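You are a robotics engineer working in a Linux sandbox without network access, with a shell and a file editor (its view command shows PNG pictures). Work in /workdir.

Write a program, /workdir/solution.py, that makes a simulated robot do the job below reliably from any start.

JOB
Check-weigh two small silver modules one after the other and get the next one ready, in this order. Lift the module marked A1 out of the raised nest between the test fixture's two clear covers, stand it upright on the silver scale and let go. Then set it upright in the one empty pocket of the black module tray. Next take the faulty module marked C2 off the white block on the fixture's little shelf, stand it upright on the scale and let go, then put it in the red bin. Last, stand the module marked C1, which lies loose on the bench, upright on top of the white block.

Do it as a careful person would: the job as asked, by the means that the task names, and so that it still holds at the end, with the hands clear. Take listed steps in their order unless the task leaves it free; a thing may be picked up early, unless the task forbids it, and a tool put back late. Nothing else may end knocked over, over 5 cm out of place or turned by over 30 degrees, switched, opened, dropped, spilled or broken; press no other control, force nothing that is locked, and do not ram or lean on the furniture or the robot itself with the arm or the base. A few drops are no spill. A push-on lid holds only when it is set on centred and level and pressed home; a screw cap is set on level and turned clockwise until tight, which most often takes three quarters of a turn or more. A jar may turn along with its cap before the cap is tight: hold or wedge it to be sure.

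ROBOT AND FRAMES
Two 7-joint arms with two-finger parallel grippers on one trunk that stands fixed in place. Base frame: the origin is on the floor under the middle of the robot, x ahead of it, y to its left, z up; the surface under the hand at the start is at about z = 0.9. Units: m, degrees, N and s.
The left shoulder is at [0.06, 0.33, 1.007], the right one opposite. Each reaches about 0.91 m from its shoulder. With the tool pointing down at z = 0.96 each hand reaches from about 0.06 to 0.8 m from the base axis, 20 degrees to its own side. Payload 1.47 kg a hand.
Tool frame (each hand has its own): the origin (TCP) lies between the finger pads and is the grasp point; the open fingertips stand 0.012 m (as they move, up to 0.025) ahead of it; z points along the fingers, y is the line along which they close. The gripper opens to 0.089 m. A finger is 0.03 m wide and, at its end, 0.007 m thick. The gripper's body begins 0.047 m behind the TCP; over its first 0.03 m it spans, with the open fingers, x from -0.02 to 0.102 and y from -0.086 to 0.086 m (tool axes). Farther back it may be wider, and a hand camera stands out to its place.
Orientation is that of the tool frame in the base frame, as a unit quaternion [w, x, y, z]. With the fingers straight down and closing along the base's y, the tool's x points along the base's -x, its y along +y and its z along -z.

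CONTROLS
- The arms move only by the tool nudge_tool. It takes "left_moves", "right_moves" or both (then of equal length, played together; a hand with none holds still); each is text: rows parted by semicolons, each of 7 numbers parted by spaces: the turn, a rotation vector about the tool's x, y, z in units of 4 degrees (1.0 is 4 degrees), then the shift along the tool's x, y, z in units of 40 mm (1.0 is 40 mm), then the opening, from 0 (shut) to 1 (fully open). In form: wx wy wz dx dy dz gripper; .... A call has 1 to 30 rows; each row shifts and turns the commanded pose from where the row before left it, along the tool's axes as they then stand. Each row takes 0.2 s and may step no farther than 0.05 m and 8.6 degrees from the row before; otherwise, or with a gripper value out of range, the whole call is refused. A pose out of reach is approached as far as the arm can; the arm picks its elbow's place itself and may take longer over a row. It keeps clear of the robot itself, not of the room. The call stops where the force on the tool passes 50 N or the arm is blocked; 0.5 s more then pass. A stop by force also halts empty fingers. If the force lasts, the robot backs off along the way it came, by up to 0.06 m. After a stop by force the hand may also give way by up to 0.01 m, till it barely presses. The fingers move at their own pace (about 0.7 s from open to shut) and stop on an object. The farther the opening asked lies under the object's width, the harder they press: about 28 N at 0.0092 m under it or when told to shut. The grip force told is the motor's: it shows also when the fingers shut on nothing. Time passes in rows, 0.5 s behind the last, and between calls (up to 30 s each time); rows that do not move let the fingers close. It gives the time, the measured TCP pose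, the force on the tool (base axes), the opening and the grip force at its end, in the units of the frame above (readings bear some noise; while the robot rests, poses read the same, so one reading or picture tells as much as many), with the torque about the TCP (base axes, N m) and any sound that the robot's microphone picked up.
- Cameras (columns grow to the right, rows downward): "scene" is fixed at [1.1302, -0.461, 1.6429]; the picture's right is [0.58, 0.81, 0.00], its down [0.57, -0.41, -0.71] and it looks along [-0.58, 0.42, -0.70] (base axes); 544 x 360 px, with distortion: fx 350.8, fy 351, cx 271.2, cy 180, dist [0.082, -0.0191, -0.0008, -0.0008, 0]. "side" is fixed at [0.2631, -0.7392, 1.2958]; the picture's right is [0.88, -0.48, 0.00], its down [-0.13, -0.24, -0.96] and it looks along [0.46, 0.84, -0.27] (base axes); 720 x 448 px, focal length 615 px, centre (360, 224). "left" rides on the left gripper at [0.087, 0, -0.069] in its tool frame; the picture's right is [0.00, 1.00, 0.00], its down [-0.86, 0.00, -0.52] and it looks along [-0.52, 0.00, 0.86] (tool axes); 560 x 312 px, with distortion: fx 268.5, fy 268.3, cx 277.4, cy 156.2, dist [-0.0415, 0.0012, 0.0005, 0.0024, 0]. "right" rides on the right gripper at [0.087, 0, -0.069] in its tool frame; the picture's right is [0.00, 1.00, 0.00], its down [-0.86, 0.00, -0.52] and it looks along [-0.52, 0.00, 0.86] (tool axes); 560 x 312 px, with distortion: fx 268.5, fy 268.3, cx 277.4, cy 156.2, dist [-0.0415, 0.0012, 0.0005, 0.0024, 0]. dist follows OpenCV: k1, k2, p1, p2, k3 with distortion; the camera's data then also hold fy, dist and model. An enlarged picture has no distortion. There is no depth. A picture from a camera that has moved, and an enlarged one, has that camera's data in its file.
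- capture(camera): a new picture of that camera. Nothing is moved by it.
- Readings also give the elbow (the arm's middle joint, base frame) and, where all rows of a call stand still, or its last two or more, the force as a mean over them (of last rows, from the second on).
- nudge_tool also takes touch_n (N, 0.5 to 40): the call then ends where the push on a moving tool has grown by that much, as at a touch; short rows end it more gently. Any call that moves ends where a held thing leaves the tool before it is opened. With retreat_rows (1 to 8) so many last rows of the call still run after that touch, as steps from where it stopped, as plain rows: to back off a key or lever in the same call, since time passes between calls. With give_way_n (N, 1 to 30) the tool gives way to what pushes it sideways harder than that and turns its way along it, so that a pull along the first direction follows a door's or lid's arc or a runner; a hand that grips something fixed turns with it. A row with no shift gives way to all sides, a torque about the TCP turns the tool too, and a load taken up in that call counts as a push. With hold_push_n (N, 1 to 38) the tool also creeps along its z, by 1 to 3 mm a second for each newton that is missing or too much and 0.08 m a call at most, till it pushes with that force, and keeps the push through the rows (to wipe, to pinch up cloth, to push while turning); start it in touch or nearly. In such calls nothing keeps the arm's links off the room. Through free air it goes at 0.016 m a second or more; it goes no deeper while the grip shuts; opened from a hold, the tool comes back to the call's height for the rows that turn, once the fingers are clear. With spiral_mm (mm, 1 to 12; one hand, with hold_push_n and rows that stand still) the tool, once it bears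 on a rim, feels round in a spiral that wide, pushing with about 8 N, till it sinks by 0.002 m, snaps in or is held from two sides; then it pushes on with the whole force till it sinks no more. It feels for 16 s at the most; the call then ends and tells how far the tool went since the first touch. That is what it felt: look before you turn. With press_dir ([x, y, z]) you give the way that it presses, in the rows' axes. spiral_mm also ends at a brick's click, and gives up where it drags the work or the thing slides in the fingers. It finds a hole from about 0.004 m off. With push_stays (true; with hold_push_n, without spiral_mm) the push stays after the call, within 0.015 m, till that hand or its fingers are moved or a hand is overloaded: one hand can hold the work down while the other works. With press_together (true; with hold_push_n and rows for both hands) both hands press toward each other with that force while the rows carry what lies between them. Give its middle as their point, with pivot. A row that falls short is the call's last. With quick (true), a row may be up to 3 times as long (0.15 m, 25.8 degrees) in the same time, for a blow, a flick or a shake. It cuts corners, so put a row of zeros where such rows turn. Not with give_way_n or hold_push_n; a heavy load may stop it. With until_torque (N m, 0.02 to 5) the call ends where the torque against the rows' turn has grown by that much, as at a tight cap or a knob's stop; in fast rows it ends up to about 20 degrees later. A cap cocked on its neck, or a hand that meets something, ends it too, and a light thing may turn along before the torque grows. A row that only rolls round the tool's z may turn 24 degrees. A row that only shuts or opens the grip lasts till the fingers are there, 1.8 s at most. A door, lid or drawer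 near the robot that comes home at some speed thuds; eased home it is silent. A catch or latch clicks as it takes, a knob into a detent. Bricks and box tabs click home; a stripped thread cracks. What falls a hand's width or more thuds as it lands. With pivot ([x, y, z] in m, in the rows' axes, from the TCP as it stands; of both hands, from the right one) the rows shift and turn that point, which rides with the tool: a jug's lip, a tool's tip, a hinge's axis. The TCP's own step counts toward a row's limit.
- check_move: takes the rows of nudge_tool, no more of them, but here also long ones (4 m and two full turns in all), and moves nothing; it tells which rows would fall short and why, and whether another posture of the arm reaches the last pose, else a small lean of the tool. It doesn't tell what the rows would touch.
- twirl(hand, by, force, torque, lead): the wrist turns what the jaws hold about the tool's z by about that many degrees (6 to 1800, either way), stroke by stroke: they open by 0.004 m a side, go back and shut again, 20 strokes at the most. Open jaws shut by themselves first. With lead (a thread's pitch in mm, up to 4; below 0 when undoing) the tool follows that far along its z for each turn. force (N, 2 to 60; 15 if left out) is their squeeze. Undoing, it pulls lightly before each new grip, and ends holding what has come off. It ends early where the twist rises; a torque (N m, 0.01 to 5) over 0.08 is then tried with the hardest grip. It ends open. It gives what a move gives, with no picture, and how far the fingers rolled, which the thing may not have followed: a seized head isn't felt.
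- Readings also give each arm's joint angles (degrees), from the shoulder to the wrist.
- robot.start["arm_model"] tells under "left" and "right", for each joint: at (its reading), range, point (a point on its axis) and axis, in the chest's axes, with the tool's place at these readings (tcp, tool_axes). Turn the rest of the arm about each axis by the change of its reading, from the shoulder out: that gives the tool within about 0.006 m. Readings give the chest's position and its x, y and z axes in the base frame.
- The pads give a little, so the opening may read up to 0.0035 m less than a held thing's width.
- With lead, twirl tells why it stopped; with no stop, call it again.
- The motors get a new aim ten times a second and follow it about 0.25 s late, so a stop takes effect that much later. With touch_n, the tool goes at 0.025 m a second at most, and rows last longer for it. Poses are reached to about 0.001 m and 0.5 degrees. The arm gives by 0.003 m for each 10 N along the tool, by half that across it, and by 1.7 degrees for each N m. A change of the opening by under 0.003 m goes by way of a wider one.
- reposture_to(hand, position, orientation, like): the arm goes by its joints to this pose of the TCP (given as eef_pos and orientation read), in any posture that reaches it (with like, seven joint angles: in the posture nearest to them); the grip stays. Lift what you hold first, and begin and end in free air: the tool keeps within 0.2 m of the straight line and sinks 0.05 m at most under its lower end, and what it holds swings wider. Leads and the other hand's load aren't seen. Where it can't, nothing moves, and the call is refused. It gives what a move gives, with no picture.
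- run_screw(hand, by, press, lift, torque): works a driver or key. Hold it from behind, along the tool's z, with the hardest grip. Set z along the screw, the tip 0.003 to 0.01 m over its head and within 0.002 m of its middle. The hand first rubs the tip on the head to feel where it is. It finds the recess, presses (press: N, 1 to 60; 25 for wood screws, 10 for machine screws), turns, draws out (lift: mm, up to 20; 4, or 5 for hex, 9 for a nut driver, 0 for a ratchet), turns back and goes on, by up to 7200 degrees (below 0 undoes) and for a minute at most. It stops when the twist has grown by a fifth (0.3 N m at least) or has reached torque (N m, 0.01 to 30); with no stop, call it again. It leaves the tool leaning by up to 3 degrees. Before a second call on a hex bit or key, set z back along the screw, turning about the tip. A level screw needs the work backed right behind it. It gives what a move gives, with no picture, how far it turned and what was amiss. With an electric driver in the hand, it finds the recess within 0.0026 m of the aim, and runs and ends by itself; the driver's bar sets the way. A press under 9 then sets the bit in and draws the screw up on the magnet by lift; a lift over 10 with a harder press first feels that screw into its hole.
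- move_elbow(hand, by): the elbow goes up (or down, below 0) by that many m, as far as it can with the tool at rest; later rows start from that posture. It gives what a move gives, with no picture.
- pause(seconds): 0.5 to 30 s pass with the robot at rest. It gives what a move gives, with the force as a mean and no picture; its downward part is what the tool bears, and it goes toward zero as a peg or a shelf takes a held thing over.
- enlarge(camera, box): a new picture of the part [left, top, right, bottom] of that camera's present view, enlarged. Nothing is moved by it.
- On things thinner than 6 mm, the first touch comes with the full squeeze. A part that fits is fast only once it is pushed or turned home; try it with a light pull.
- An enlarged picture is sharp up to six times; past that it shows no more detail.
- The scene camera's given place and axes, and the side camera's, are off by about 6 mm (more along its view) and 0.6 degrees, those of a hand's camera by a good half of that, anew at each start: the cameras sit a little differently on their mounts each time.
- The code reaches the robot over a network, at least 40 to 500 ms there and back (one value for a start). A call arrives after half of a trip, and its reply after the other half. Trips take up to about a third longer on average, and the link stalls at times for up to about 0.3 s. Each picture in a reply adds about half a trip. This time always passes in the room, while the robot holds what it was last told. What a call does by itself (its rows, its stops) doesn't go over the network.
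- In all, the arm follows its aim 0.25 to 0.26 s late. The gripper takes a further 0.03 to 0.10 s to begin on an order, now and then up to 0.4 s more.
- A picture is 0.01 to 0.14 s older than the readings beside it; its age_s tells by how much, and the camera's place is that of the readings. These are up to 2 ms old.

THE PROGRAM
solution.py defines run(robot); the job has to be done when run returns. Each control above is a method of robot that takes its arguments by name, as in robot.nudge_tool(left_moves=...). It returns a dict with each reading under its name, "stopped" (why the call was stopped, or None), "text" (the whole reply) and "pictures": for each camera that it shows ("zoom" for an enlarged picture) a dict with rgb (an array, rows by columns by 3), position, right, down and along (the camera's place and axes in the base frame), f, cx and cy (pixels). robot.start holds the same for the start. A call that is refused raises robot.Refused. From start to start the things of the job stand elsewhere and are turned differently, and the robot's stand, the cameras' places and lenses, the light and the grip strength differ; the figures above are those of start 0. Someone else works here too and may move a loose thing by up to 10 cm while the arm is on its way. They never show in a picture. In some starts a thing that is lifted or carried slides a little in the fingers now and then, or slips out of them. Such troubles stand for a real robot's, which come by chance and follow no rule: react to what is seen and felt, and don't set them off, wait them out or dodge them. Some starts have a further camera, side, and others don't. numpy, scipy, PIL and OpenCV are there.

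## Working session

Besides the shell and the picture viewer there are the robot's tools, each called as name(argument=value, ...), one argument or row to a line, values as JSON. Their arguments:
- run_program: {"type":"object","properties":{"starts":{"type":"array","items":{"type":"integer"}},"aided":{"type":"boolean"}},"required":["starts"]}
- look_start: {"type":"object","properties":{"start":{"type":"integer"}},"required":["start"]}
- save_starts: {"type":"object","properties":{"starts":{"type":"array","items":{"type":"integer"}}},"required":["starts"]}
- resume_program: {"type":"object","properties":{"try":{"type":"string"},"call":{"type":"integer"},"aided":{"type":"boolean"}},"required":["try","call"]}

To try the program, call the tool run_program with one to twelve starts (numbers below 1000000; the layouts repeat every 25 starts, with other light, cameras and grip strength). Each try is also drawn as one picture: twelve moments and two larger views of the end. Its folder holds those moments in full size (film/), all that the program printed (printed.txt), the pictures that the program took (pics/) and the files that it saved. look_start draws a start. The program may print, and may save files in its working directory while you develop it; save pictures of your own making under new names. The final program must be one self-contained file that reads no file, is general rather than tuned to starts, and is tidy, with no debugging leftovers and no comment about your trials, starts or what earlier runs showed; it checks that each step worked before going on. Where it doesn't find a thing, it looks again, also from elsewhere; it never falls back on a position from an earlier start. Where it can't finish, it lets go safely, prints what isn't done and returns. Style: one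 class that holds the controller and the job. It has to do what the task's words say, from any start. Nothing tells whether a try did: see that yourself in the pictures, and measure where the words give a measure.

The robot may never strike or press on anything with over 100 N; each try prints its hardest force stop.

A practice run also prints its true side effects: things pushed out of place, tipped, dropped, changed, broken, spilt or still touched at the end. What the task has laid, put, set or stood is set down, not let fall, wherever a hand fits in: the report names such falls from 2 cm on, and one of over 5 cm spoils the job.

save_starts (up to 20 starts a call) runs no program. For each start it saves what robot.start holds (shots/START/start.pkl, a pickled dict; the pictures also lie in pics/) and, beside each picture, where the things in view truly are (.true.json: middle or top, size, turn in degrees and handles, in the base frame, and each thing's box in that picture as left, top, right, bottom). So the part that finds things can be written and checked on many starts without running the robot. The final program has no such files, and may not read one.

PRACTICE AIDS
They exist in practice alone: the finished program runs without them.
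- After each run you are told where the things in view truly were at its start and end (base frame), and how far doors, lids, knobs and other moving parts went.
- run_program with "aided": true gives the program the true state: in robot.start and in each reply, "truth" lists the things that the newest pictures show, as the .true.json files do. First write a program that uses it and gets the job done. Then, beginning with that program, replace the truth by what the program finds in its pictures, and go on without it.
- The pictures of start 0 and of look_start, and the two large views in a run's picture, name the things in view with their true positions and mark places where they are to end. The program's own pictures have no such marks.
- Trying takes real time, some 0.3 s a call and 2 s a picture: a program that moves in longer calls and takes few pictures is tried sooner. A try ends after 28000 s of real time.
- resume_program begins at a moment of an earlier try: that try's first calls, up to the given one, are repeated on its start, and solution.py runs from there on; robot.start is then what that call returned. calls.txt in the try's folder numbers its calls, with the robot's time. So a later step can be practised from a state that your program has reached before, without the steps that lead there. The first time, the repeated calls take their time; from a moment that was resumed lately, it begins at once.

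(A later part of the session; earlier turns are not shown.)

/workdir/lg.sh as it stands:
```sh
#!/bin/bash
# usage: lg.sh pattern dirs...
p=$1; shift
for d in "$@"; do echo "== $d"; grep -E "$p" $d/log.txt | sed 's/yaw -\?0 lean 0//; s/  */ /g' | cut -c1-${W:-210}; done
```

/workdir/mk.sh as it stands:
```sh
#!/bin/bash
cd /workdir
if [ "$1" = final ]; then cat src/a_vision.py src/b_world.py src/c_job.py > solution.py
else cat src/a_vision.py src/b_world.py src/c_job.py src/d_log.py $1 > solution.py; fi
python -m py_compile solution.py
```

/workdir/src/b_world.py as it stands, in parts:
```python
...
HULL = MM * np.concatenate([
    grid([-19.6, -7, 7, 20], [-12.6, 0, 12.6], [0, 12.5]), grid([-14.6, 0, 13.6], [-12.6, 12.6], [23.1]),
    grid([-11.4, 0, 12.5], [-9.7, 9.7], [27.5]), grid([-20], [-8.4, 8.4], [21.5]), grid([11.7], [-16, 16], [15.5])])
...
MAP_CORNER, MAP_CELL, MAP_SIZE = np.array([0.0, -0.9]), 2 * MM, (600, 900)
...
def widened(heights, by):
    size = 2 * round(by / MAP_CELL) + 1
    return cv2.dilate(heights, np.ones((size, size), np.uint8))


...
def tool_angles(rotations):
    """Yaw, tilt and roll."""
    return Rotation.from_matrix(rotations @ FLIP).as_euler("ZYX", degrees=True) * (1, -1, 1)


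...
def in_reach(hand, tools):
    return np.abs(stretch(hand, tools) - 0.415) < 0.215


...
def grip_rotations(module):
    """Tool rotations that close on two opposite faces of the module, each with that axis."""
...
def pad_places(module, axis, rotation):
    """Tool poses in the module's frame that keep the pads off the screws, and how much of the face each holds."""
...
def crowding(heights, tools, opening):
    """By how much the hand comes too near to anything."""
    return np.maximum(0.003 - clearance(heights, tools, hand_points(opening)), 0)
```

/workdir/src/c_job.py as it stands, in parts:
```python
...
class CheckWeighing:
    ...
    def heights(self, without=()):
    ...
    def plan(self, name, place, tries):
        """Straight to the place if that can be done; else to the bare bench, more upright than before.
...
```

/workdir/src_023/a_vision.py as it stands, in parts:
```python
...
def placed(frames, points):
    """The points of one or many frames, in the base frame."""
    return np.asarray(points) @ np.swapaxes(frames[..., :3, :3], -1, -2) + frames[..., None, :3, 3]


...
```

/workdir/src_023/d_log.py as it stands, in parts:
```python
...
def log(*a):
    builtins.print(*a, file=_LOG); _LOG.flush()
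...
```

```bash
cd /workdir && cat > src/h_askew.py <<'E'
class Askew(Dev):
    """first try of each step: the real grip differs from the one that the plan believes"""
    seen_steps = None
    def transfer(s, name, place, plan):
        if s.seen_steps is None:
            s.seen_steps = set(); s.rng = np.random.default_rng(int(abs(s.robot.start['left_eef_pos'][2] * 1e4)))
        s.cheat = (name, place) not in s.seen_steps and (name, place) != ('A1', 'scale')
        s.seen_steps.add((name, place))
        super().transfer(name, place, plan)
    def pick(s, name, plan):
        if not s.cheat: return super().pick(name, plan)
        M = s.modules[name]; R0 = (M @ plan.grip)[:3, :3]; t0 = tool_angles(R0)[1]
        H = widened(s.heights([name]), MAP_CELL); cands = []
        for axis, R in grip_rotations(M):
            if axis != 1 or R[:, 1] @ R0[:, 1] < 0.9: continue
            grips, held = pad_places(M, axis, R)
            if not len(grips): continue
            ok = (crowding(H, M @ grips, 0.046) < 1e-4) & in_reach(plan.hand, M @ grips) & (held > 0.17)
            for g in grips[ok]:
                real = plan.goal @ plan.grip @ np.linalg.inv(g)
                hang = plan.goal[2, 3] - placed(real, HULL)[:, 2].min()
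                if 0.012 < hang < 0.026: cands.append((tool_angles(R)[1] - t0, hang, g))
        want = s.rng.choice([-45, -45, 0, 45]); cands.sort(key=lambda c: abs(c[0] - want) - 500 * c[1])
        d, hang, g = cands[0]; log('DROPPED askew', name, 'by %.0f hang %.0f' % (-d, hang * 1000))
        return super().pick(name, plan._replace(grip=g))
    def set_down(s, plan, goal):
        r = super().set_down(plan, goal); log('DROPPED setdown miss %.1f' % (r * 1000)); return r
def run(robot):
    Askew(robot).run()
E
./mk.sh src/h_askew.py
```

```text
(no output)
```

run_program(
  starts=[112,110,103,105],
  aided=true,
)

```text
start 112: the program ran to its end; ended at 720 s after 454 calls; force stops 0; side effects: none; picture: runs/025_start112/film.png
truly, at the start (base frame, m): small silver module middle [0.848, -0.229, 0.96], turned 90.0 degrees; bench scale pan top [0.5, -0.05, 0.918], turned -90.0 degrees; corner tray pocket top [0.622, 0.118, 0.904], turned -90.0 degrees; small silver module middle [0.649, -0.079, 0.987], turned 90.0 degrees; red reject bin top [0.369, 0.159, 0.902], turned 82.0 degrees; small silver module middle [0.55, -0.206, 0.914], turned 111.0 degrees; white setting block middle [0.649, -0.079, 0.964], turned 90.0 degrees; red reject bin middle [0.369, 0.159, 0.927], turned 82.0 degrees; bench scale middle [0.482, -0.05, 0.909], turned -90.0 degrees; bench scale tare button middle [0.396, -0.105, 0.919], slid to -0.0 (shut 0.0, open 0.002); small silver module middle [0.622, 0.173, 0.918], turned -88.0 degrees; small silver module middle [0.622, 0.228, 0.918], turned -90.0 degrees; small silver module middle [0.682, 0.118, 0.918], turned -87.0 degrees; black module tray middle [0.652, 0.2, 0.906], turned -90.0 degrees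; small silver module middle [0.622, 0.283, 0.918], turned -92.0 degrees; small silver module middle [0.682, 0.173, 0.918], turned -89.0 degrees
truly, at the end (base frame, m): small silver module middle [0.621, 0.119, 0.918], turned 90.0 degrees; bench scale pan top [0.5, -0.05, 0.918], turned -90.0 degrees; corner tray pocket top [0.622, 0.118, 0.904], turned -90.0 degrees; small silver module middle [0.369, 0.159, 0.918], turned 82.0 degrees; red reject bin top [0.369, 0.159, 0.902], turned 82.0 degrees; small silver module middle [0.649, -0.078, 0.987], turned 90.0 degrees; white setting block middle [0.649, -0.079, 0.964], turned 90.0 degrees; red reject bin middle [0.369, 0.159, 0.927], turned 82.0 degrees; small silver module middle [0.622, 0.283, 0.918], turned -92.0 degrees; bench scale tare button middle [0.396, -0.105, 0.919], slid to -0.0 (shut 0.0, open 0.002); small silver module middle [0.622, 0.228, 0.918], turned -90.0 degrees; green circuit board middle [0.638, 0.581, 0.91], turned 93.0 degrees
truly, parts that move: bench scale tare button slides from 0 (shut) to 2 (open) mm: -0 at the start, -0 to -0 on the way, -0 at the end; right clamp lever turns from 0 (shut) to 59 (open) degrees: -0 at the start, -0 to -0 on the way, -0 at the end; insulation test cover turns from 0 (shut) to 100 (open) degrees: -0 at the start, -0 to -0 on the way, -0 at the end; right clamp bar turns from -3 (shut) to 90 (open) degrees: -1 at the start, -1 to -1 on the way, -1 at the end; programming cover turns from 0 (shut) to 100 (open) degrees: -0 at the start, -0 to -0 on the way, -0 at the end; test probe slides from 0 (shut) to 12 (open) mm: -0 at the start, -0 to -0 on the way, -0 at the end; red emergency stop slides from 0 (shut) to 8 (open) mm: 0 at the start, 0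 to 0 on the way, 0 at the end; white reset key slides from 0 (shut) to 4 (open) mm: -0 at the start, -0 to -0 on the way, -0 at the end
A1 rests at the scale.
A1 did not touch down where it should; lifting it again.
A1 did not touch down where it should; lifting it again.
A1 rests at the tray.
The module slipped out of the fingers.
The module slipped out of the fingers.
C2 rests at the scale.
C2 rests at the bin.
C1 rests at the block.
A1 rests at the tray.
C2 rests at the bin.
Done: A1 and C2 are weighed, A1 is in the tray, C2 in the bin and C1 on the block.

start 110: the program ran to its end; ended at 512 s after 271 calls; force stops 0; side effects: none; picture: runs/025_start110/film.png
truly, at the start (base frame, m): small silver module middle [0.898, -0.279, 0.96], turned 90.0 degrees; bench scale pan top [0.549, -0.1, 0.918], turned -90.0 degrees; corner tray pocket top [0.671, 0.067, 0.904], turned -90.0 degrees; small silver module middle [0.699, -0.13, 0.987], turned 90.0 degrees; red reject bin top [0.416, 0.188, 0.902], turned 39.0 degrees; small silver module middle [0.572, -0.26, 0.914], turned -14.0 degrees; white setting block middle [0.699, -0.13, 0.964], turned 90.0 degrees; red reject bin middle [0.416, 0.188, 0.927], turned 39.0 degrees; bench scale middle [0.531, -0.1, 0.909], turned -90.0 degrees; bench scale tare button middle [0.445, -0.155, 0.919], slid to -0.0 (shut 0.0, open 0.002); small silver module middle [0.671, 0.123, 0.918], turned -88.0 degrees; small silver module middle [0.671, 0.178, 0.918], turned -90.0 degrees; small silver module middle [0.671, 0.233, 0.918], turned -92.0 degrees; black module tray middle [0.701, 0.15, 0.906], turned -90.0 degrees; small silver module middle [0.731, 0.123, 0.918], turned -89.0 degrees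; small silver module middle [0.731, 0.068, 0.918], turned -87.0 degrees
truly, at the end (base frame, m): small silver module middle [0.67, 0.069, 0.918], turned 89.0 degrees; bench scale pan top [0.549, -0.1, 0.918], turned -90.0 degrees; corner tray pocket top [0.671, 0.067, 0.904], turned -90.0 degrees; small silver module middle [0.416, 0.192, 0.918], turned 129.0 degrees; red reject bin top [0.416, 0.188, 0.902], turned 39.0 degrees; small silver module middle [0.7, -0.13, 0.987], turned -91.0 degrees; white setting block middle [0.699, -0.13, 0.964], turned 90.0 degrees; red reject bin middle [0.416, 0.188, 0.927], turned 39.0 degrees; bench scale tare button middle [0.445, -0.155, 0.919], slid to -0.0 (shut 0.0, open 0.002)
truly, parts that move: bench scale tare button slides from 0 (shut) to 2 (open) mm: -0 at the start, -0 to -0 on the way, -0 at the end; right clamp lever turns from 0 (shut) to 59 (open) degrees: -0 at the start, -0 to -0 on the way, -0 at the end; right clamp bar turns from -3 (shut) to 90 (open) degrees: -1 at the start, -1 to -1 on the way, -1 at the end; insulation test cover turns from 0 (shut) to 100 (open) degrees: -0 at the start, -0 to -0 on the way, -0 at the end; red emergency stop slides from 0 (shut) to 8 (open) mm: 0 at the start, 0 to 0 on the way, 0 at the end; white reset key slides from 0 (shut) to 4 (open) mm: -0 at the start, -0 to -0 on the way, -0 at the end; programming cover turns from 0 (shut) to 100 (open) degrees: -0 at the start, -0 to -0 on the way, -0 at the end; test probe slides from 0 (shut) to 12 (open) mm: -0 at the start, -0 to -0 on the way, -0 at the end
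A1 rests at the scale.
A1 rests at the tray.
C2 rests at the scale.
C2 rests at the bin.
C1 did not touch down where it should; lifting it again.
C1 rests at the block.
A1 rests at the tray.
C2 rests at the bin.
Done: A1 and C2 are weighed, A1 is in the tray, C2 in the bin and C1 on the block.

start 103: the program ran to its end; ended at 418 s after 219 calls; force stops 0; side effects: none; picture: runs/025_start103/film.png
truly, at the start (base frame, m): small silver module middle [0.848, -0.229, 0.96], turned 90.0 degrees; bench scale pan top [0.504, -0.05, 0.918], turned -90.0 degrees; corner tray pocket top [0.626, 0.118, 0.904], turned -90.0 degrees; small silver module middle [0.649, -0.079, 0.987], turned 90.0 degrees; red reject bin top [0.403, 0.14, 0.902], turned 86.0 degrees; small silver module middle [0.577, -0.201, 0.914], turned 43.0 degrees; white setting block middle [0.649, -0.079, 0.964], turned 90.0 degrees; red reject bin middle [0.403, 0.14, 0.927], turned 86.0 degrees; bench scale tare button middle [0.4, -0.105, 0.919], slid to -0.0 (shut 0.0, open 0.002); bench scale middle [0.486, -0.05, 0.909], turned -90.0 degrees; small silver module middle [0.626, 0.173, 0.918], turned -88.0 degrees; small silver module middle [0.626, 0.228, 0.918], turned -90.0 degrees; small silver module middle [0.626, 0.283, 0.918], turned -92.0 degrees; black module tray middle [0.656, 0.2, 0.906], turned -90.0 degrees; small silver module middle [0.686, 0.118, 0.918], turned -87.0 degrees; small silver module middle [0.686, 0.173, 0.918], turned -89.0 degrees
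truly, at the end (base frame, m): small silver module middle [0.628, 0.117, 0.918], turned 91.0 degrees; bench scale pan top [0.504, -0.05, 0.918], turned -90.0 degrees; corner tray pocket top [0.626, 0.118, 0.904], turned -90.0 degrees; small silver module middle [0.388, 0.142, 0.918], turned 87.0 degrees; red reject bin top [0.403, 0.14, 0.902], turned 86.0 degrees; small silver module middle [0.651, -0.079, 0.987], turned 91.0 degrees; white setting block middle [0.649, -0.079, 0.964], turned 90.0 degrees; red reject bin middle [0.403, 0.14, 0.927], turned 86.0 degrees; small silver module middle [0.626, 0.283, 0.918], turned -92.0 degrees; bench scale tare button middle [0.4, -0.105, 0.919], slid to -0.0 (shut 0.0, open 0.002); small silver module middle [0.626, 0.228, 0.918], turned -90.0 degrees
truly, parts that move: bench scale tare button slides from 0 (shut) to 2 (open) mm: -0 at the start, -0 to -0 on the way, -0 at the end; insulation test cover turns from 0 (shut) to 100 (open) degrees: -0 at the start, -0 to -0 on the way, -0 at the end; right clamp lever turns from 0 (shut) to 59 (open) degrees: -0 at the start, -0 to -0 on the way, -0 at the end; right clamp bar turns from -3 (shut) to 90 (open) degrees: -1 at the start, -1 to -1 on the way, -1 at the end; programming cover turns from 0 (shut) to 100 (open) degrees: -0 at the start, -0 to -0 on the way, -0 at the end; test probe slides from 0 (shut) to 12 (open) mm: -0 at the start, -0 to -0 on the way, -0 at the end; red emergency stop slides from 0 (shut) to 8 (open) mm: 0 at the start, 0 to 0 on the way, 0 at the end; white reset key slides from 0 (shut) to 4 (open) mm: -0 at the start, -0 to -0 on the way, -0 at the end
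A1 rests at the scale.
A1 rests at the tray.
C2 rests at the scale.
C2 rests at the bin.
C1 rests at the block.
A1 rests at the tray.
C2 rests at the bin.
Done: A1 and C2 are weighed, A1 is in the tray, C2 in the bin and C1 on the block.

start 105: the program ran to its end; ended at 388 s after 253 calls; force stops 0; side effects: none; picture: runs/025_start105/film.png
truly, at the start (base frame, m): small silver module middle [0.898, -0.229, 0.96], turned 90.0 degrees; bench scale pan top [0.564, -0.05, 0.918], turned -90.0 degrees; corner tray pocket top [0.686, 0.117, 0.904], turned -90.0 degrees; small silver module middle [0.699, -0.08, 0.987], turned 90.0 degrees; red reject bin top [0.367, 0.158, 0.902], turned 5.0 degrees; small silver module middle [0.596, -0.22, 0.914], turned 90.0 degrees; white setting block middle [0.699, -0.08, 0.964], turned 90.0 degrees; red reject bin middle [0.367, 0.158, 0.927], turned 5.0 degrees; bench scale tare button middle [0.46, -0.105, 0.919], slid to -0.0 (shut 0.0, open 0.002); bench scale middle [0.546, -0.05, 0.909], turned -90.0 degrees; small silver module middle [0.686, 0.173, 0.918], turned -88.0 degrees; small silver module middle [0.686, 0.228, 0.918], turned -90.0 degrees
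truly, at the end (base frame, m): small silver module middle [0.685, 0.119, 0.918], turned 90.0 degrees; bench scale pan top [0.564, -0.05, 0.918], turned -90.0 degrees; corner tray pocket top [0.686, 0.118, 0.904], turned -90.0 degrees; small silver module middle [0.367, 0.158, 0.918], turned 95.0 degrees; red reject bin top [0.367, 0.158, 0.902], turned 5.0 degrees; small silver module middle [0.7, -0.079, 0.987], turned 91.0 degrees; white setting block middle [0.699, -0.08, 0.964], turned 90.0 degrees; red reject bin middle [0.367, 0.158, 0.927], turned 5.0 degrees; bench scale tare button middle [0.46, -0.105, 0.919], slid to -0.0 (shut 0.0, open 0.002)
truly, parts that move: bench scale tare button slides from 0 (shut) to 2 (open) mm: -0 at the start, -0 to -0 on the way, -0 at the end; right clamp lever turns from 0 (shut) to 59 (open) degrees: -0 at the start, -0 to -0 on the way, -0 at the end; insulation test cover turns from 0 (shut) to 100 (open) degrees: -0 at the start, -0 to -0 on the way, -0 at the end; right clamp bar turns from -3 (shut) to 90 (open) degrees: -1 at the start, -1 to -1 on the way, -1 at the end; programming cover turns from 0 (shut) to 100 (open) degrees: -0 at the start, -0 to -0 on the way, -0 at the end; red emergency stop slides from 0 (shut) to 8 (open) mm: 0 at the start, 0 to 0 on the way, 0 at the end; white reset key slides from 0 (shut) to 4 (open) mm: -0 at the start, -0 to -0 on the way, -0 at the end; test probe slides from 0 (shut) to 12 (open) mm: -0 at the start, -0 to -0 on the way, -0 at the end
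A1 rests at the scale.
A1 rests at the tray.
C2 rests at the scale.
C2 rests at the bin.
The module slipped out of the fingers.
C1 rests at the block.
A1 rests at the tray.
C2 rests at the bin.
Done: A1 and C2 are weighed, A1 is in the tray, C2 in the bin and C1 on the block.
```

```bash
cd /workdir && W=150 ./lg.sh 'DROPPED|INHAND|MOVE|NOFOLLOW|PICK False|TRUE|PRINT (.*down|The)' runs/025_start112 runs/025_start110 runs/025_start103 runs/025_start105
```

```text
== runs/025_start112
INHAND shift [-0.4 -0.3 0. ] turn 1 lean 0 true [0.493, -0.051, 0.962] yaw 0 tilt 1 err [ 0.1 -0.6 -1. ]
DROPPED setdown miss 0.9
DROPPED askew A1 by -25 hang 12
INHAND shift [0. 0. 0.] turn 0 lean 0 true [0.62, 0.118, 0.946] yaw 0 tilt 29 err [ 0.6 -0.5 6.8]
DROPPED setdown miss 14.7
PRINT A1 did not touch down where it should; lifting it again.
INHAND shift [0. 0. 0.] turn 0 lean 0 true [0.62, 0.118, 0.947] yaw 0 tilt 29 err [0.7 0.1 6.7]
DROPPED setdown miss 14.5
PRINT A1 did not touch down where it should; lifting it again.
INHAND shift [0. 0. 0.] turn 0 lean 0 true [0.493, -0.047, 0.952] yaw 1 tilt 33 err [ 0.8 -0.3 8.2]
DROPPED setdown miss 16.3
INHAND shift [ 0.1 -0.3 0. ] turn 0 lean 0 true [0.622, 0.121, 0.953] yaw 0 tilt 0 err [-0.5 -1. -0. ]
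DROPPED setdown miss 0.2
DROPPED askew C2 by -15 hang 13
 MOVE carry right err [ 66.8 -22.8 26.7] at [ 0.548 -0.072 1.004] ('stopped in row 7 (right hand): the held thing left the tool; the commanded pose is
PRINT The module slipped out of the fingers.
INHAND shift [0.3 0. 0.3] turn 1 lean 91 true [0.446, -0.204, 0.95] yaw -78 tilt 92 err [ 0.5 -0.7 -0.1]
DROPPED setdown miss 0.1
 NOFOLLOW left [[-14.0, 59.0, 16.0], [90.0, -10.0, 0.0]]
 NOFOLLOW left [[-14.0, 59.0, 16.0], [135.0, -10.0, -0.0]]
 NOFOLLOW left [[-10.0, 49.0, 13.0], [90.0, -20.0, 0.0]]
 NOFOLLOW left [[-8.0, 44.0, 11.0], [90.0, -25.0, 0.0]]
 NOFOLLOW left [[-7.0, 40.0, 11.0], [90.0, -30.0, 0.0]]
 NOFOLLOW left [[-10.0, 49.0, 13.0], [135.0, -20.0, -0.0]]
 NOFOLLOW left [[-8.0, 44.0, 11.0], [135.0, -25.0, -0.0]]
 NOFOLLOW left [[-7.0, 40.0, 11.0], [135.0, -30.0, -0.0]]
 NOFOLLOW left [[-12.0, 54.0, 14.0], [90.0, -25.0, 0.0]]
 NOFOLLOW left [[-12.0, 54.0, 14.0], [135.0, -25.0, -0.0]]
 MOVE carry left err [ -80.3 -166.2 -2.2] at [ 0.424 -0.196 0.974] ('stopped in row 8 (left hand): the held thing left the tool; the commanded pose is
PRINT The module slipped out of the fingers.
INHAND shift [ 1.4 -1.1 0. ] turn 2 lean 20 true [0.438, -0.262, 0.95] yaw 45 tilt 20 err [ 0. -0.8 -0.5]
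DROPPED setdown miss 0.0
INHAND shift [ 0.1 -0.2 0. ] turn 1 lean 0 true [0.492, -0.048, 0.959] yaw 1 tilt 0 err [1.7 0. 1.3]
DROPPED setdown miss 0.1
DROPPED askew C2 by -10 hang 14
INHAND shift [ -2.1 0.5 -13.8] turn 13 lean 13 true [0.366, 0.16, 0.964] yaw -7 tilt 14 err [-0.4 -0.4 -0.1]
DROPPED setdown miss 0.0
DROPPED askew C1 by -15 hang 13
INHAND shift [-1.6 -0.3 -9.2] turn 15 lean 14 true [0.647, -0.079, 1.008] yaw 0 tilt 15 err [ 0.6 -0.5 -1. ]
DROPPED setdown miss 1.0
== runs/025_start110
INHAND shift [ 1. -0.3 0. ] turn 1 lean 0 true [0.543, -0.098, 0.962] yaw -1 tilt 0 err [ 0.3 0.4 -0.3]
DROPPED setdown miss 0.8
DROPPED askew A1 by -25 hang 12
INHAND shift [-0.1 0.5 -6.1] turn 24 lean 24 true [0.67, 0.069, 0.949] yaw 0 tilt 25 err [ 0.5 0.4 -0.4]
DROPPED setdown miss 0.3
DROPPED askew C2 by -15 hang 13
INHAND shift [ 1.3 -0.3 -5.8] turn 11 lean 11 true [0.542, -0.098, 0.951] yaw 0 tilt 15 err [ 2.9 -0.1 3.1]
DROPPED setdown miss 4.3
DROPPED askew C2 by 10 hang 12
INHAND shift [ -0.5 -1.3 -10.2] turn 8 lean 9 true [0.414, 0.189, 0.959] yaw 39 tilt 10 err [-0.6 -0.9 -0.8]
DROPPED setdown miss 0.2
DROPPED askew C1 by 10 hang 13
INHAND shift [ 0.6 0.2 -12.7] turn 11 lean 12 true [0.699, -0.13, 1.004] yaw -179 tilt 10 err [ 0.5 0.6 -0.3]
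 MOVE set_down right err [-4.7 0.1 7.9] at [ 0.708 -0.129 1.03 ] (None, array([ 22, 58, -24, 20, 20, 101, 13]), []) F [-0.2, -0.5, 0.0] t 382.9
DROPPED setdown miss inf
PRINT C1 did not touch down where it should; lifting it again.
 MOVE transfer right err [ -0.9 -1.5 -26.3] at [ 0.707 -0.131 1.031] (None, array([ 22, 58, -24, 19, 21, 102, 13]), []) F [-0.5, 0.1, -0.7] t 384.0
 MOVE travel right err [ 64.5 -6.9 -56.2] at [ 0.696 -0.136 1.044] (None, array([ 17, 68, -1, -3, 0, 110, 17]), []) F [-0.4, 0.3, -0.6] t 386.1
 MOVE travel right err [ 64.7 -7.2 -55.9] at [ 0.696 -0.137 1.044] (None, array([ 17, 68, -1, -3, 0, 110, 17]), []) F [-0.4, 0.5, -0.8] t 387.5
 MOVE travel right err [ 64.9 -6.4 -54.9] at [ 0.696 -0.136 1.045] (None, array([ 18, 67, -1, -2, 0, 110, 17]), []) F [-0.3, 0.4, -0.3] t 388.9
 MOVE carry right err [-12.1 -3.7 -0.1] at [ 0.701 -0.134 1.045] (None, array([ 18, 61, -1, 10, 0, 106, 17]), []) F [1.3, -0.3, -1.0] t 391.3
 MOVE carry right err [-10.6 -3.7 -0.9] at [ 0.702 -0.134 1.044] (None, array([ 18, 56, -1, 20, 0, 102, 17]), []) F [0.2, 0.2, 0.1] t 392.8
INHAND shift [ 0.1 0.3 -0. ] turn 0 lean 1 true [0.574, -0.259, 0.949] yaw -104 tilt 1 err [-0.3 0. -1.5]
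DROPPED setdown miss 1.3
INHAND shift [-0.8 0.5 0. ] turn 0 lean 0 true [0.699, -0.13, 1.015] yaw -180 tilt 0 err [ 0.7 -0.3 -0.1]
DROPPED setdown miss 0.6
== runs/025_start103
INHAND shift [-1.1 0.5 -1.9] turn 3 lean 3 true [0.497, -0.049, 0.959] yaw 0 tilt 2 err [ 0.2 -0.1 0.8]
DROPPED setdown miss 0.1
DROPPED askew A1 by -25 hang 12
INHAND shift [-3.5 0.1 -7.7] turn 23 lean 23 true [0.624, 0.118, 0.947] yaw 0 tilt 23 err [-0.1 0.3 -0.3]
DROPPED setdown miss 0.2
DROPPED askew C2 by -15 hang 13
INHAND shift [ -1.5 0.2 -10.4] turn 12 lean 12 true [0.498, -0.048, 0.952] yaw 0 tilt 15 err [-1. -0.2 -1.6]
DROPPED setdown miss 1.8
DROPPED askew C2 by -45 hang 23
INHAND shift [0. 0. 0.] turn 0 lean 0 true [0.394, 0.141, 0.964] yaw -3 tilt 45 err [ 9. -0.2 13.2]
DROPPED setdown miss 23.1
DROPPED askew C1 by -15 hang 13
INHAND shift [ -2.3 0.3 -10.7] turn 13 lean 13 true [0.649, -0.079, 1.006] yaw 0 tilt 15 err [-1.3 0.7 -1.4]
DROPPED setdown miss 1.9
== runs/025_start105
INHAND shift [0.6 0.2 0. ] turn 0 lean 1 true [0.557, -0.049, 0.96] yaw 0 tilt 1 err [ 1.2 0.4 -2.2]
DROPPED setdown miss 2.1
DROPPED askew A1 by -25 hang 12
INHAND shift [ 0.1 -0.4 -5.7] turn 23 lean 24 true [0.687, 0.118, 0.948] yaw 0 tilt 25 err [-0.3 -0.9 -0.4]
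DROPPED setdown miss 0.5
DROPPED askew C2 by -15 hang 13
INHAND shift [-6.4 -0.2 -7. ] turn 12 lean 12 true [0.549, -0.049, 0.954] yaw -1 tilt 15 err [ 1.1 0.4 -0.5]
DROPPED setdown miss 0.3
DROPPED askew C2 by -10 hang 14
INHAND shift [ -0.8 -0.2 -12.3] turn 12 lean 12 true [0.365, 0.157, 0.943] yaw 5 tilt 10 err [-0.1 -0.6 -0.3]
DROPPED setdown miss 0.4
DROPPED askew C1 by -15 hang 13
 MOVE carry right err [-108.8 -129.5 -65.6] at [ 0.576 -0.209 0.967] ('stopped in row 8 (right hand): the held thing left the tool; the commanded pose
PRINT The module slipped out of the fingers.
INHAND shift [-0.6 0. -2.4] turn 1 lean 1 true [0.699, -0.079, 1.015] yaw 1 tilt 0 err [ 0.1 0.2 -2.4]
DROPPED setdown miss 1.3
```

```bash
cd /workdir && ./mk.sh final && cp solution.py sol_v2.py && awk 'length>120{print FILENAME": "FNR": "length}' solution.py; grep -c "log(" solution.py; tail -5 solution.py
```

```text
0
                    orientation=list(self.reply[f"{hand}_orientation"]), like=self.posture[hand])


def run(robot):
    CheckWeighing(robot).run()
```

run_program(
  starts=[115,116,117,118,119],
)

```text
start 115: the program ran to its end; ended at 433 s after 238 calls; force stops 0; side effects: none; picture: runs/026_start115/film.png
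truly, at the start (base frame, m): small silver module middle [0.848, -0.179, 0.96], turned 90.0 degrees; bench scale pan top [0.515, 0.0, 0.918], turned -90.0 degrees; corner tray pocket top [0.637, 0.168, 0.904], turned -90.0 degrees; small silver module middle [0.649, -0.03, 0.987], turned 90.0 degrees; red reject bin top [0.388, 0.338, 0.902], turned -149.0 degrees; small silver module middle [0.579, -0.155, 0.914], turned 19.0 degrees; white setting block middle [0.649, -0.03, 0.964], turned 90.0 degrees; bench scale tare button middle [0.411, -0.055, 0.919], slid to -0.0 (shut 0.0, open 0.002); bench scale middle [0.497, 0.0, 0.909], turned -90.0 degrees; red reject bin middle [0.388, 0.338, 0.927], turned -149.0 degrees; small white cube middle [0.69, -0.378, 0.909], turned 94.0 degrees; small silver module middle [0.637, 0.223, 0.918], turned -88.0 degrees
truly, at the end (base frame, m): small silver module middle [0.637, 0.169, 0.918], turned 89.0 degrees; bench scale pan top [0.515, 0.0, 0.918], turned -90.0 degrees; corner tray pocket top [0.637, 0.168, 0.904], turned -90.0 degrees; small silver module middle [0.39, 0.338, 0.918], turned 121.0 degrees; red reject bin top [0.388, 0.338, 0.902], turned -149.0 degrees; small silver module middle [0.649, -0.031, 0.987], turned -91.0 degrees; white setting block middle [0.649, -0.03, 0.964], turned 90.0 degrees; red reject bin middle [0.388, 0.338, 0.927], turned -149.0 degrees; small silver module middle [0.637, 0.333, 0.918], turned -92.0 degrees; small silver module middle [0.637, 0.278, 0.918], turned -90.0 degrees
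truly, parts that move: bench scale tare button slides from 0 (shut) to 2 (open) mm: -0 at the start, -0 to -0 on the way, -0 at the end; insulation test cover turns from 0 (shut) to 100 (open) degrees: -0 at the start, -0 to -0 on the way, -0 at the end; programming cover turns from 0 (shut) to 100 (open) degrees: -0 at the start, -0 to -0 on the way, -0 at the end; right clamp lever turns from 0 (shut) to 59 (open) degrees: -0 at the start, -0 to -0 on the way, -0 at the end; test probe slides from 0 (shut) to 12 (open) mm: -0 at the start, -0 to -0 on the way, -0 at the end; right clamp bar turns from -3 (shut) to 90 (open) degrees: -1 at the start, -1 to -1 on the way, -1 at the end; red emergency stop slides from 0 (shut) to 8 (open) mm: 0 at the start, 0 to 0 on the way, 0 at the end; white reset key slides from 0 (shut) to 4 (open) mm: -0 at the start, -0 to -0 on the way, -0 at the end
A1 rests at the scale.
A1 rests at the tray.
C2 rests at the scale.
C2 rests at the bin.
C1 rests at the block.
A1 rests at the tray.
C2 rests at the bin.
Done: A1 and C2 are weighed, A1 is in the tray, C2 in the bin and C1 on the block.

start 116: the program ran to its end; ended at 369 s after 254 calls; force stops 0; side effects: none; picture: runs/026_start116/film.png
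truly, at the start (base frame, m): small silver module middle [0.898, -0.279, 0.96], turned 90.0 degrees; bench scale pan top [0.567, -0.1, 0.918], turned -90.0 degrees; corner tray pocket top [0.689, 0.068, 0.904], turned -90.0 degrees; small silver module middle [0.699, -0.129, 0.987], turned 90.0 degrees; red reject bin top [0.397, 0.17, 0.902], turned -116.0 degrees; small silver module middle [0.599, -0.27, 0.914], turned 90.0 degrees; white setting block middle [0.699, -0.129, 0.964], turned 90.0 degrees; red reject bin middle [0.397, 0.17, 0.927], turned -116.0 degrees; bench scale tare button middle [0.463, -0.155, 0.919], slid to -0.0 (shut 0.0, open 0.002); bench scale middle [0.549, -0.1, 0.909], turned -90.0 degrees
truly, at the end (base frame, m): small silver module middle [0.689, 0.068, 0.918], turned 90.0 degrees; bench scale pan top [0.567, -0.1, 0.918], turned -90.0 degrees; corner tray pocket top [0.689, 0.068, 0.904], turned -90.0 degrees; small silver module middle [0.398, 0.171, 0.918], turned 64.0 degrees; red reject bin top [0.397, 0.17, 0.902], turned -116.0 degrees; small silver module middle [0.701, -0.129, 0.987], turned 90.0 degrees; white setting block middle [0.699, -0.129, 0.964], turned 90.0 degrees; red reject bin middle [0.397, 0.17, 0.927], turned -116.0 degrees; bench scale tare button middle [0.463, -0.155, 0.919], slid to -0.0 (shut 0.0, open 0.002)
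truly, parts that move: bench scale tare button slides from 0 (shut) to 2 (open) mm: -0 at the start, -0 to -0 on the way, -0 at the end; right clamp lever turns from 0 (shut) to 59 (open) degrees: -0 at the start, -0 to -0 on the way, -0 at the end; right clamp bar turns from -3 (shut) to 90 (open) degrees: -1 at the start, -1 to -1 on the way, -1 at the end; insulation test cover turns from 0 (shut) to 100 (open) degrees: -0 at the start, -0 to -0 on the way, -0 at the end; red emergency stop slides from 0 (shut) to 8 (open) mm: 0 at the start, 0 to 0 on the way, 0 at the end; white reset key slides from 0 (shut) to 4 (open) mm: -0 at the start, -0 to -0 on the way, -0 at the end; yellow insulation key slides from 0 (shut) to 4 (open) mm: -0 at the start, -0 to -0 on the way, -0 at the end; programming cover turns from 0 (shut) to 100 (open) degrees: -0 at the start, -0 to -0 on the way, -0 at the end
A1 rests at the scale.
A1 rests at the tray.
The module slipped out of the fingers.
C2 rests at the scale.
C2 rests at the bin.
C1 rests at the block.
A1 rests at the tray.
C2 rests at the bin.
Done: A1 and C2 are weighed, A1 is in the tray, C2 in the bin and C1 on the block.

start 117: the program ran to its end; ended at 420 s after 246 calls; force stops 0; side effects: none; picture: runs/026_start117/film.png
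truly, at the start (base frame, m): small silver module middle [0.848, -0.029, 0.96], turned 90.0 degrees; bench scale pan top [0.525, 0.15, 0.918], turned -90.0 degrees; corner tray pocket top [0.647, 0.317, 0.904], turned -90.0 degrees; small silver module middle [0.649, 0.12, 0.987], turned 90.0 degrees; red reject bin top [0.368, 0.542, 0.902], turned 112.0 degrees; small silver module middle [0.578, -0.017, 0.915], turned -49.0 degrees; white setting block middle [0.649, 0.12, 0.964], turned 90.0 degrees; bench scale tare button middle [0.421, 0.095, 0.919], slid to -0.0 (shut 0.0, open 0.002); bench scale middle [0.507, 0.15, 0.909], turned -90.0 degrees
truly, at the end (base frame, m): small silver module middle [0.648, 0.318, 0.918], turned 90.0 degrees; bench scale pan top [0.525, 0.15, 0.918], turned -90.0 degrees; corner tray pocket top [0.647, 0.318, 0.904], turned -90.0 degrees; small silver module middle [0.369, 0.543, 0.918], turned 112.0 degrees; red reject bin top [0.368, 0.542, 0.902], turned 112.0 degrees; small silver module middle [0.649, 0.12, 0.987], turned -90.0 degrees; white setting block middle [0.649, 0.12, 0.964], turned 90.0 degrees; red reject bin middle [0.368, 0.542, 0.927], turned 112.0 degrees; small silver module middle [0.647, 0.428, 0.918], turned -90.0 degrees; small silver module middle [0.647, 0.373, 0.918], turned -88.0 degrees; small silver module middle [0.647, 0.483, 0.918], turned -92.0 degrees; bench scale middle [0.507, 0.15, 0.909], turned -90.0 degrees; bench scale tare button middle [0.421, 0.095, 0.919], slid to -0.0 (shut 0.0, open 0.002)
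truly, parts that move: bench scale tare button slides from 0 (shut) to 2 (open) mm: -0 at the start, -0 to -0 on the way, -0 at the end; programming cover turns from 0 (shut) to 100 (open) degrees: -0 at the start, -0 to -0 on the way, -0 at the end; left clamp lever turns from 0 (shut) to 59 (open) degrees: -0 at the start, -0 to -0 on the way, -0 at the end; left clamp bar turns from -3 (shut) to 90 (open) degrees: -1.7 at the start, -1.7 to -1.7 on the way, -1.7 at the end; right clamp lever turns from 0 (shut) to 59 (open) degrees: -0 at the start, -0 to -0 on the way, -0 at the end; right clamp bar turns from -3 (shut) to 90 (open) degrees: -1 at the start, -1 to -1 on the way, -1 at the end; red emergency stop slides from 0 (shut) to 8 (open) mm: 0 at the start, 0 to 0 on the way, 0 at the end; insulation test cover turns from 0 (shut) to 100 (open) degrees: -0 at the start, -0 to -0 on the way, -0 at the end
A1 rests at the scale.
A1 rests at the tray.
C2 rests at the scale.
C2 rests at the bin.
C1 rests at the block.
A1 rests at the tray.
C2 rests at the bin.
Done: A1 and C2 are weighed, A1 is in the tray, C2 in the bin and C1 on the block.

start 118: the program ran to its end; ended at 383 s after 224 calls; force stops 0; side effects: none; picture: runs/026_start118/film.png
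truly, at the start (base frame, m): small silver module middle [0.848, -0.229, 0.96], turned 90.0 degrees; bench scale pan top [0.502, -0.05, 0.918], turned -90.0 degrees; corner tray pocket top [0.624, 0.117, 0.904], turned -90.0 degrees; small silver module middle [0.649, -0.08, 0.987], turned 90.0 degrees; red reject bin top [0.404, 0.225, 0.902], turned -59.0 degrees; small silver module middle [0.531, -0.205, 0.914], turned 40.0 degrees; white setting block middle [0.649, -0.08, 0.964], turned 90.0 degrees; red reject bin middle [0.404, 0.225, 0.927], turned -59.0 degrees; bench scale middle [0.484, -0.05, 0.909], turned -90.0 degrees; bench scale tare button middle [0.398, -0.105, 0.919], slid to -0.0 (shut 0.0, open 0.002); small silver module middle [0.624, 0.173, 0.918], turned -88.0 degrees; small silver module middle [0.624, 0.228, 0.918], turned -90.0 degrees; small silver module middle [0.624, 0.283, 0.918], turned -92.0 degrees; black module tray middle [0.654, 0.2, 0.906], turned -90.0 degrees; small silver module middle [0.684, 0.118, 0.918], turned -87.0 degrees; small silver module middle [0.684, 0.173, 0.918], turned -89.0 degrees
truly, at the end (base frame, m): small silver module middle [0.624, 0.119, 0.918], turned 91.0 degrees; bench scale pan top [0.502, -0.05, 0.918], turned -90.0 degrees; corner tray pocket top [0.624, 0.117, 0.904], turned -90.0 degrees; small silver module middle [0.405, 0.227, 0.918], turned 121.0 degrees; red reject bin top [0.404, 0.225, 0.902], turned -59.0 degrees; small silver module middle [0.649, -0.079, 0.987], turned 90.0 degrees; white setting block middle [0.649, -0.08, 0.964], turned 90.0 degrees; red reject bin middle [0.404, 0.225, 0.927], turned -59.0 degrees; small silver module middle [0.624, 0.282, 0.918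], turned -92.0 degrees; bench scale tare button middle [0.398, -0.105, 0.919], slid to -0.0 (shut 0.0, open 0.002); small silver module middle [0.624, 0.227, 0.918], turned -90.0 degrees
truly, parts that move: bench scale tare button slides from 0 (shut) to 2 (open) mm: -0 at the start, -0 to -0 on the way, -0 at the end; insulation test cover turns from 0 (shut) to 100 (open) degrees: -0 at the start, -0 to -0 on the way, -0 at the end; right clamp lever turns from 0 (shut) to 59 (open) degrees: -0 at the start, -0 to -0 on the way, -0 at the end; right clamp bar turns from -3 (shut) to 90 (open) degrees: -1 at the start, -1 to -1 on the way, -1 at the end; programming cover turns from 0 (shut) to 100 (open) degrees: -0 at the start, -0 to -0 on the way, -0 at the end; test probe slides from 0 (shut) to 12 (open) mm: -0 at the start, -0 to -0 on the way, -0 at the end; red emergency stop slides from 0 (shut) to 8 (open) mm: 0 at the start, 0 to 0 on the way, 0 at the end; white reset key slides from 0 (shut) to 4 (open) mm: -0 at the start, -0 to -0 on the way, -0 at the end
A1 rests at the scale.
A1 rests at the tray.
C2 rests at the scale.
C2 rests at the bin.
C1 rests at the block.
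A1 rests at the tray.
C2 rests at the bin.
Done: A1 and C2 are weighed, A1 is in the tray, C2 in the bin and C1 on the block.

start 119: the program ran to its end; ended at 435 s after 244 calls; force stops 0; side effects: none; picture: runs/026_start119/film.png
truly, at the start (base frame, m): small silver module middle [0.898, -0.229, 0.96], turned 90.0 degrees; bench scale pan top [0.567, -0.05, 0.918], turned -90.0 degrees; corner tray pocket top [0.689, 0.117, 0.904], turned -90.0 degrees; small silver module middle [0.699, -0.08, 0.987], turned 90.0 degrees; red reject bin top [0.491, 0.193, 0.902], turned -134.0 degrees; small silver module middle [0.586, -0.215, 0.914], turned 175.0 degrees; white setting block middle [0.699, -0.08, 0.964], turned 90.0 degrees; red reject bin middle [0.491, 0.193, 0.927], turned -134.0 degrees; bench scale tare button middle [0.463, -0.105, 0.919], slid to -0.0 (shut 0.0, open 0.002)
truly, at the end (base frame, m): small silver module middle [0.688, 0.119, 0.918], turned 90.0 degrees; bench scale pan top [0.567, -0.05, 0.918], turned -90.0 degrees; corner tray pocket top [0.689, 0.118, 0.904], turned -90.0 degrees; small silver module middle [0.489, 0.195, 0.918], turned 46.0 degrees; red reject bin top [0.491, 0.193, 0.902], turned -133.0 degrees; small silver module middle [0.698, -0.08, 0.987], turned -91.0 degrees; white setting block middle [0.699, -0.08, 0.964], turned 90.0 degrees; red reject bin middle [0.491, 0.193, 0.927], turned -133.0 degrees; bench scale tare button middle [0.463, -0.105, 0.919], slid to -0.0 (shut 0.0, open 0.002)
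truly, parts that move: bench scale tare button slides from 0 (shut) to 2 (open) mm: -0 at the start, -0 to -0 on the way, -0 at the end; right clamp lever turns from 0 (shut) to 59 (open) degrees: -0 at the start, -0 to -0 on the way, -0 at the end; insulation test cover turns from 0 (shut) to 100 (open) degrees: -0 at the start, -0 to -0 on the way, -0 at the end; right clamp bar turns from -3 (shut) to 90 (open) degrees: -1 at the start, -1 to -1 on the way, -1 at the end; programming cover turns from 0 (shut) to 100 (open) degrees: -0 at the start, -0 to -0 on the way, -0 at the end; red emergency stop slides from 0 (shut) to 8 (open) mm: 0 at the start, 0 to 0 on the way, 0 at the end; white reset key slides from 0 (shut) to 4 (open) mm: -0 at the start, -0 to -0 on the way, -0 at the end; test probe slides from 0 (shut) to 12 (open) mm: -0 at the start, -0 to -0 on the way, -0 at the end
A1 rests at the scale.
A1 rests at the tray.
C2 rests at the scale.
C2 rests at the bin.
C1 rests at the block.
A1 rests at the tray.
C2 rests at the bin.
Done: A1 and C2 are weighed, A1 is in the tray, C2 in the bin and C1 on the block.
```

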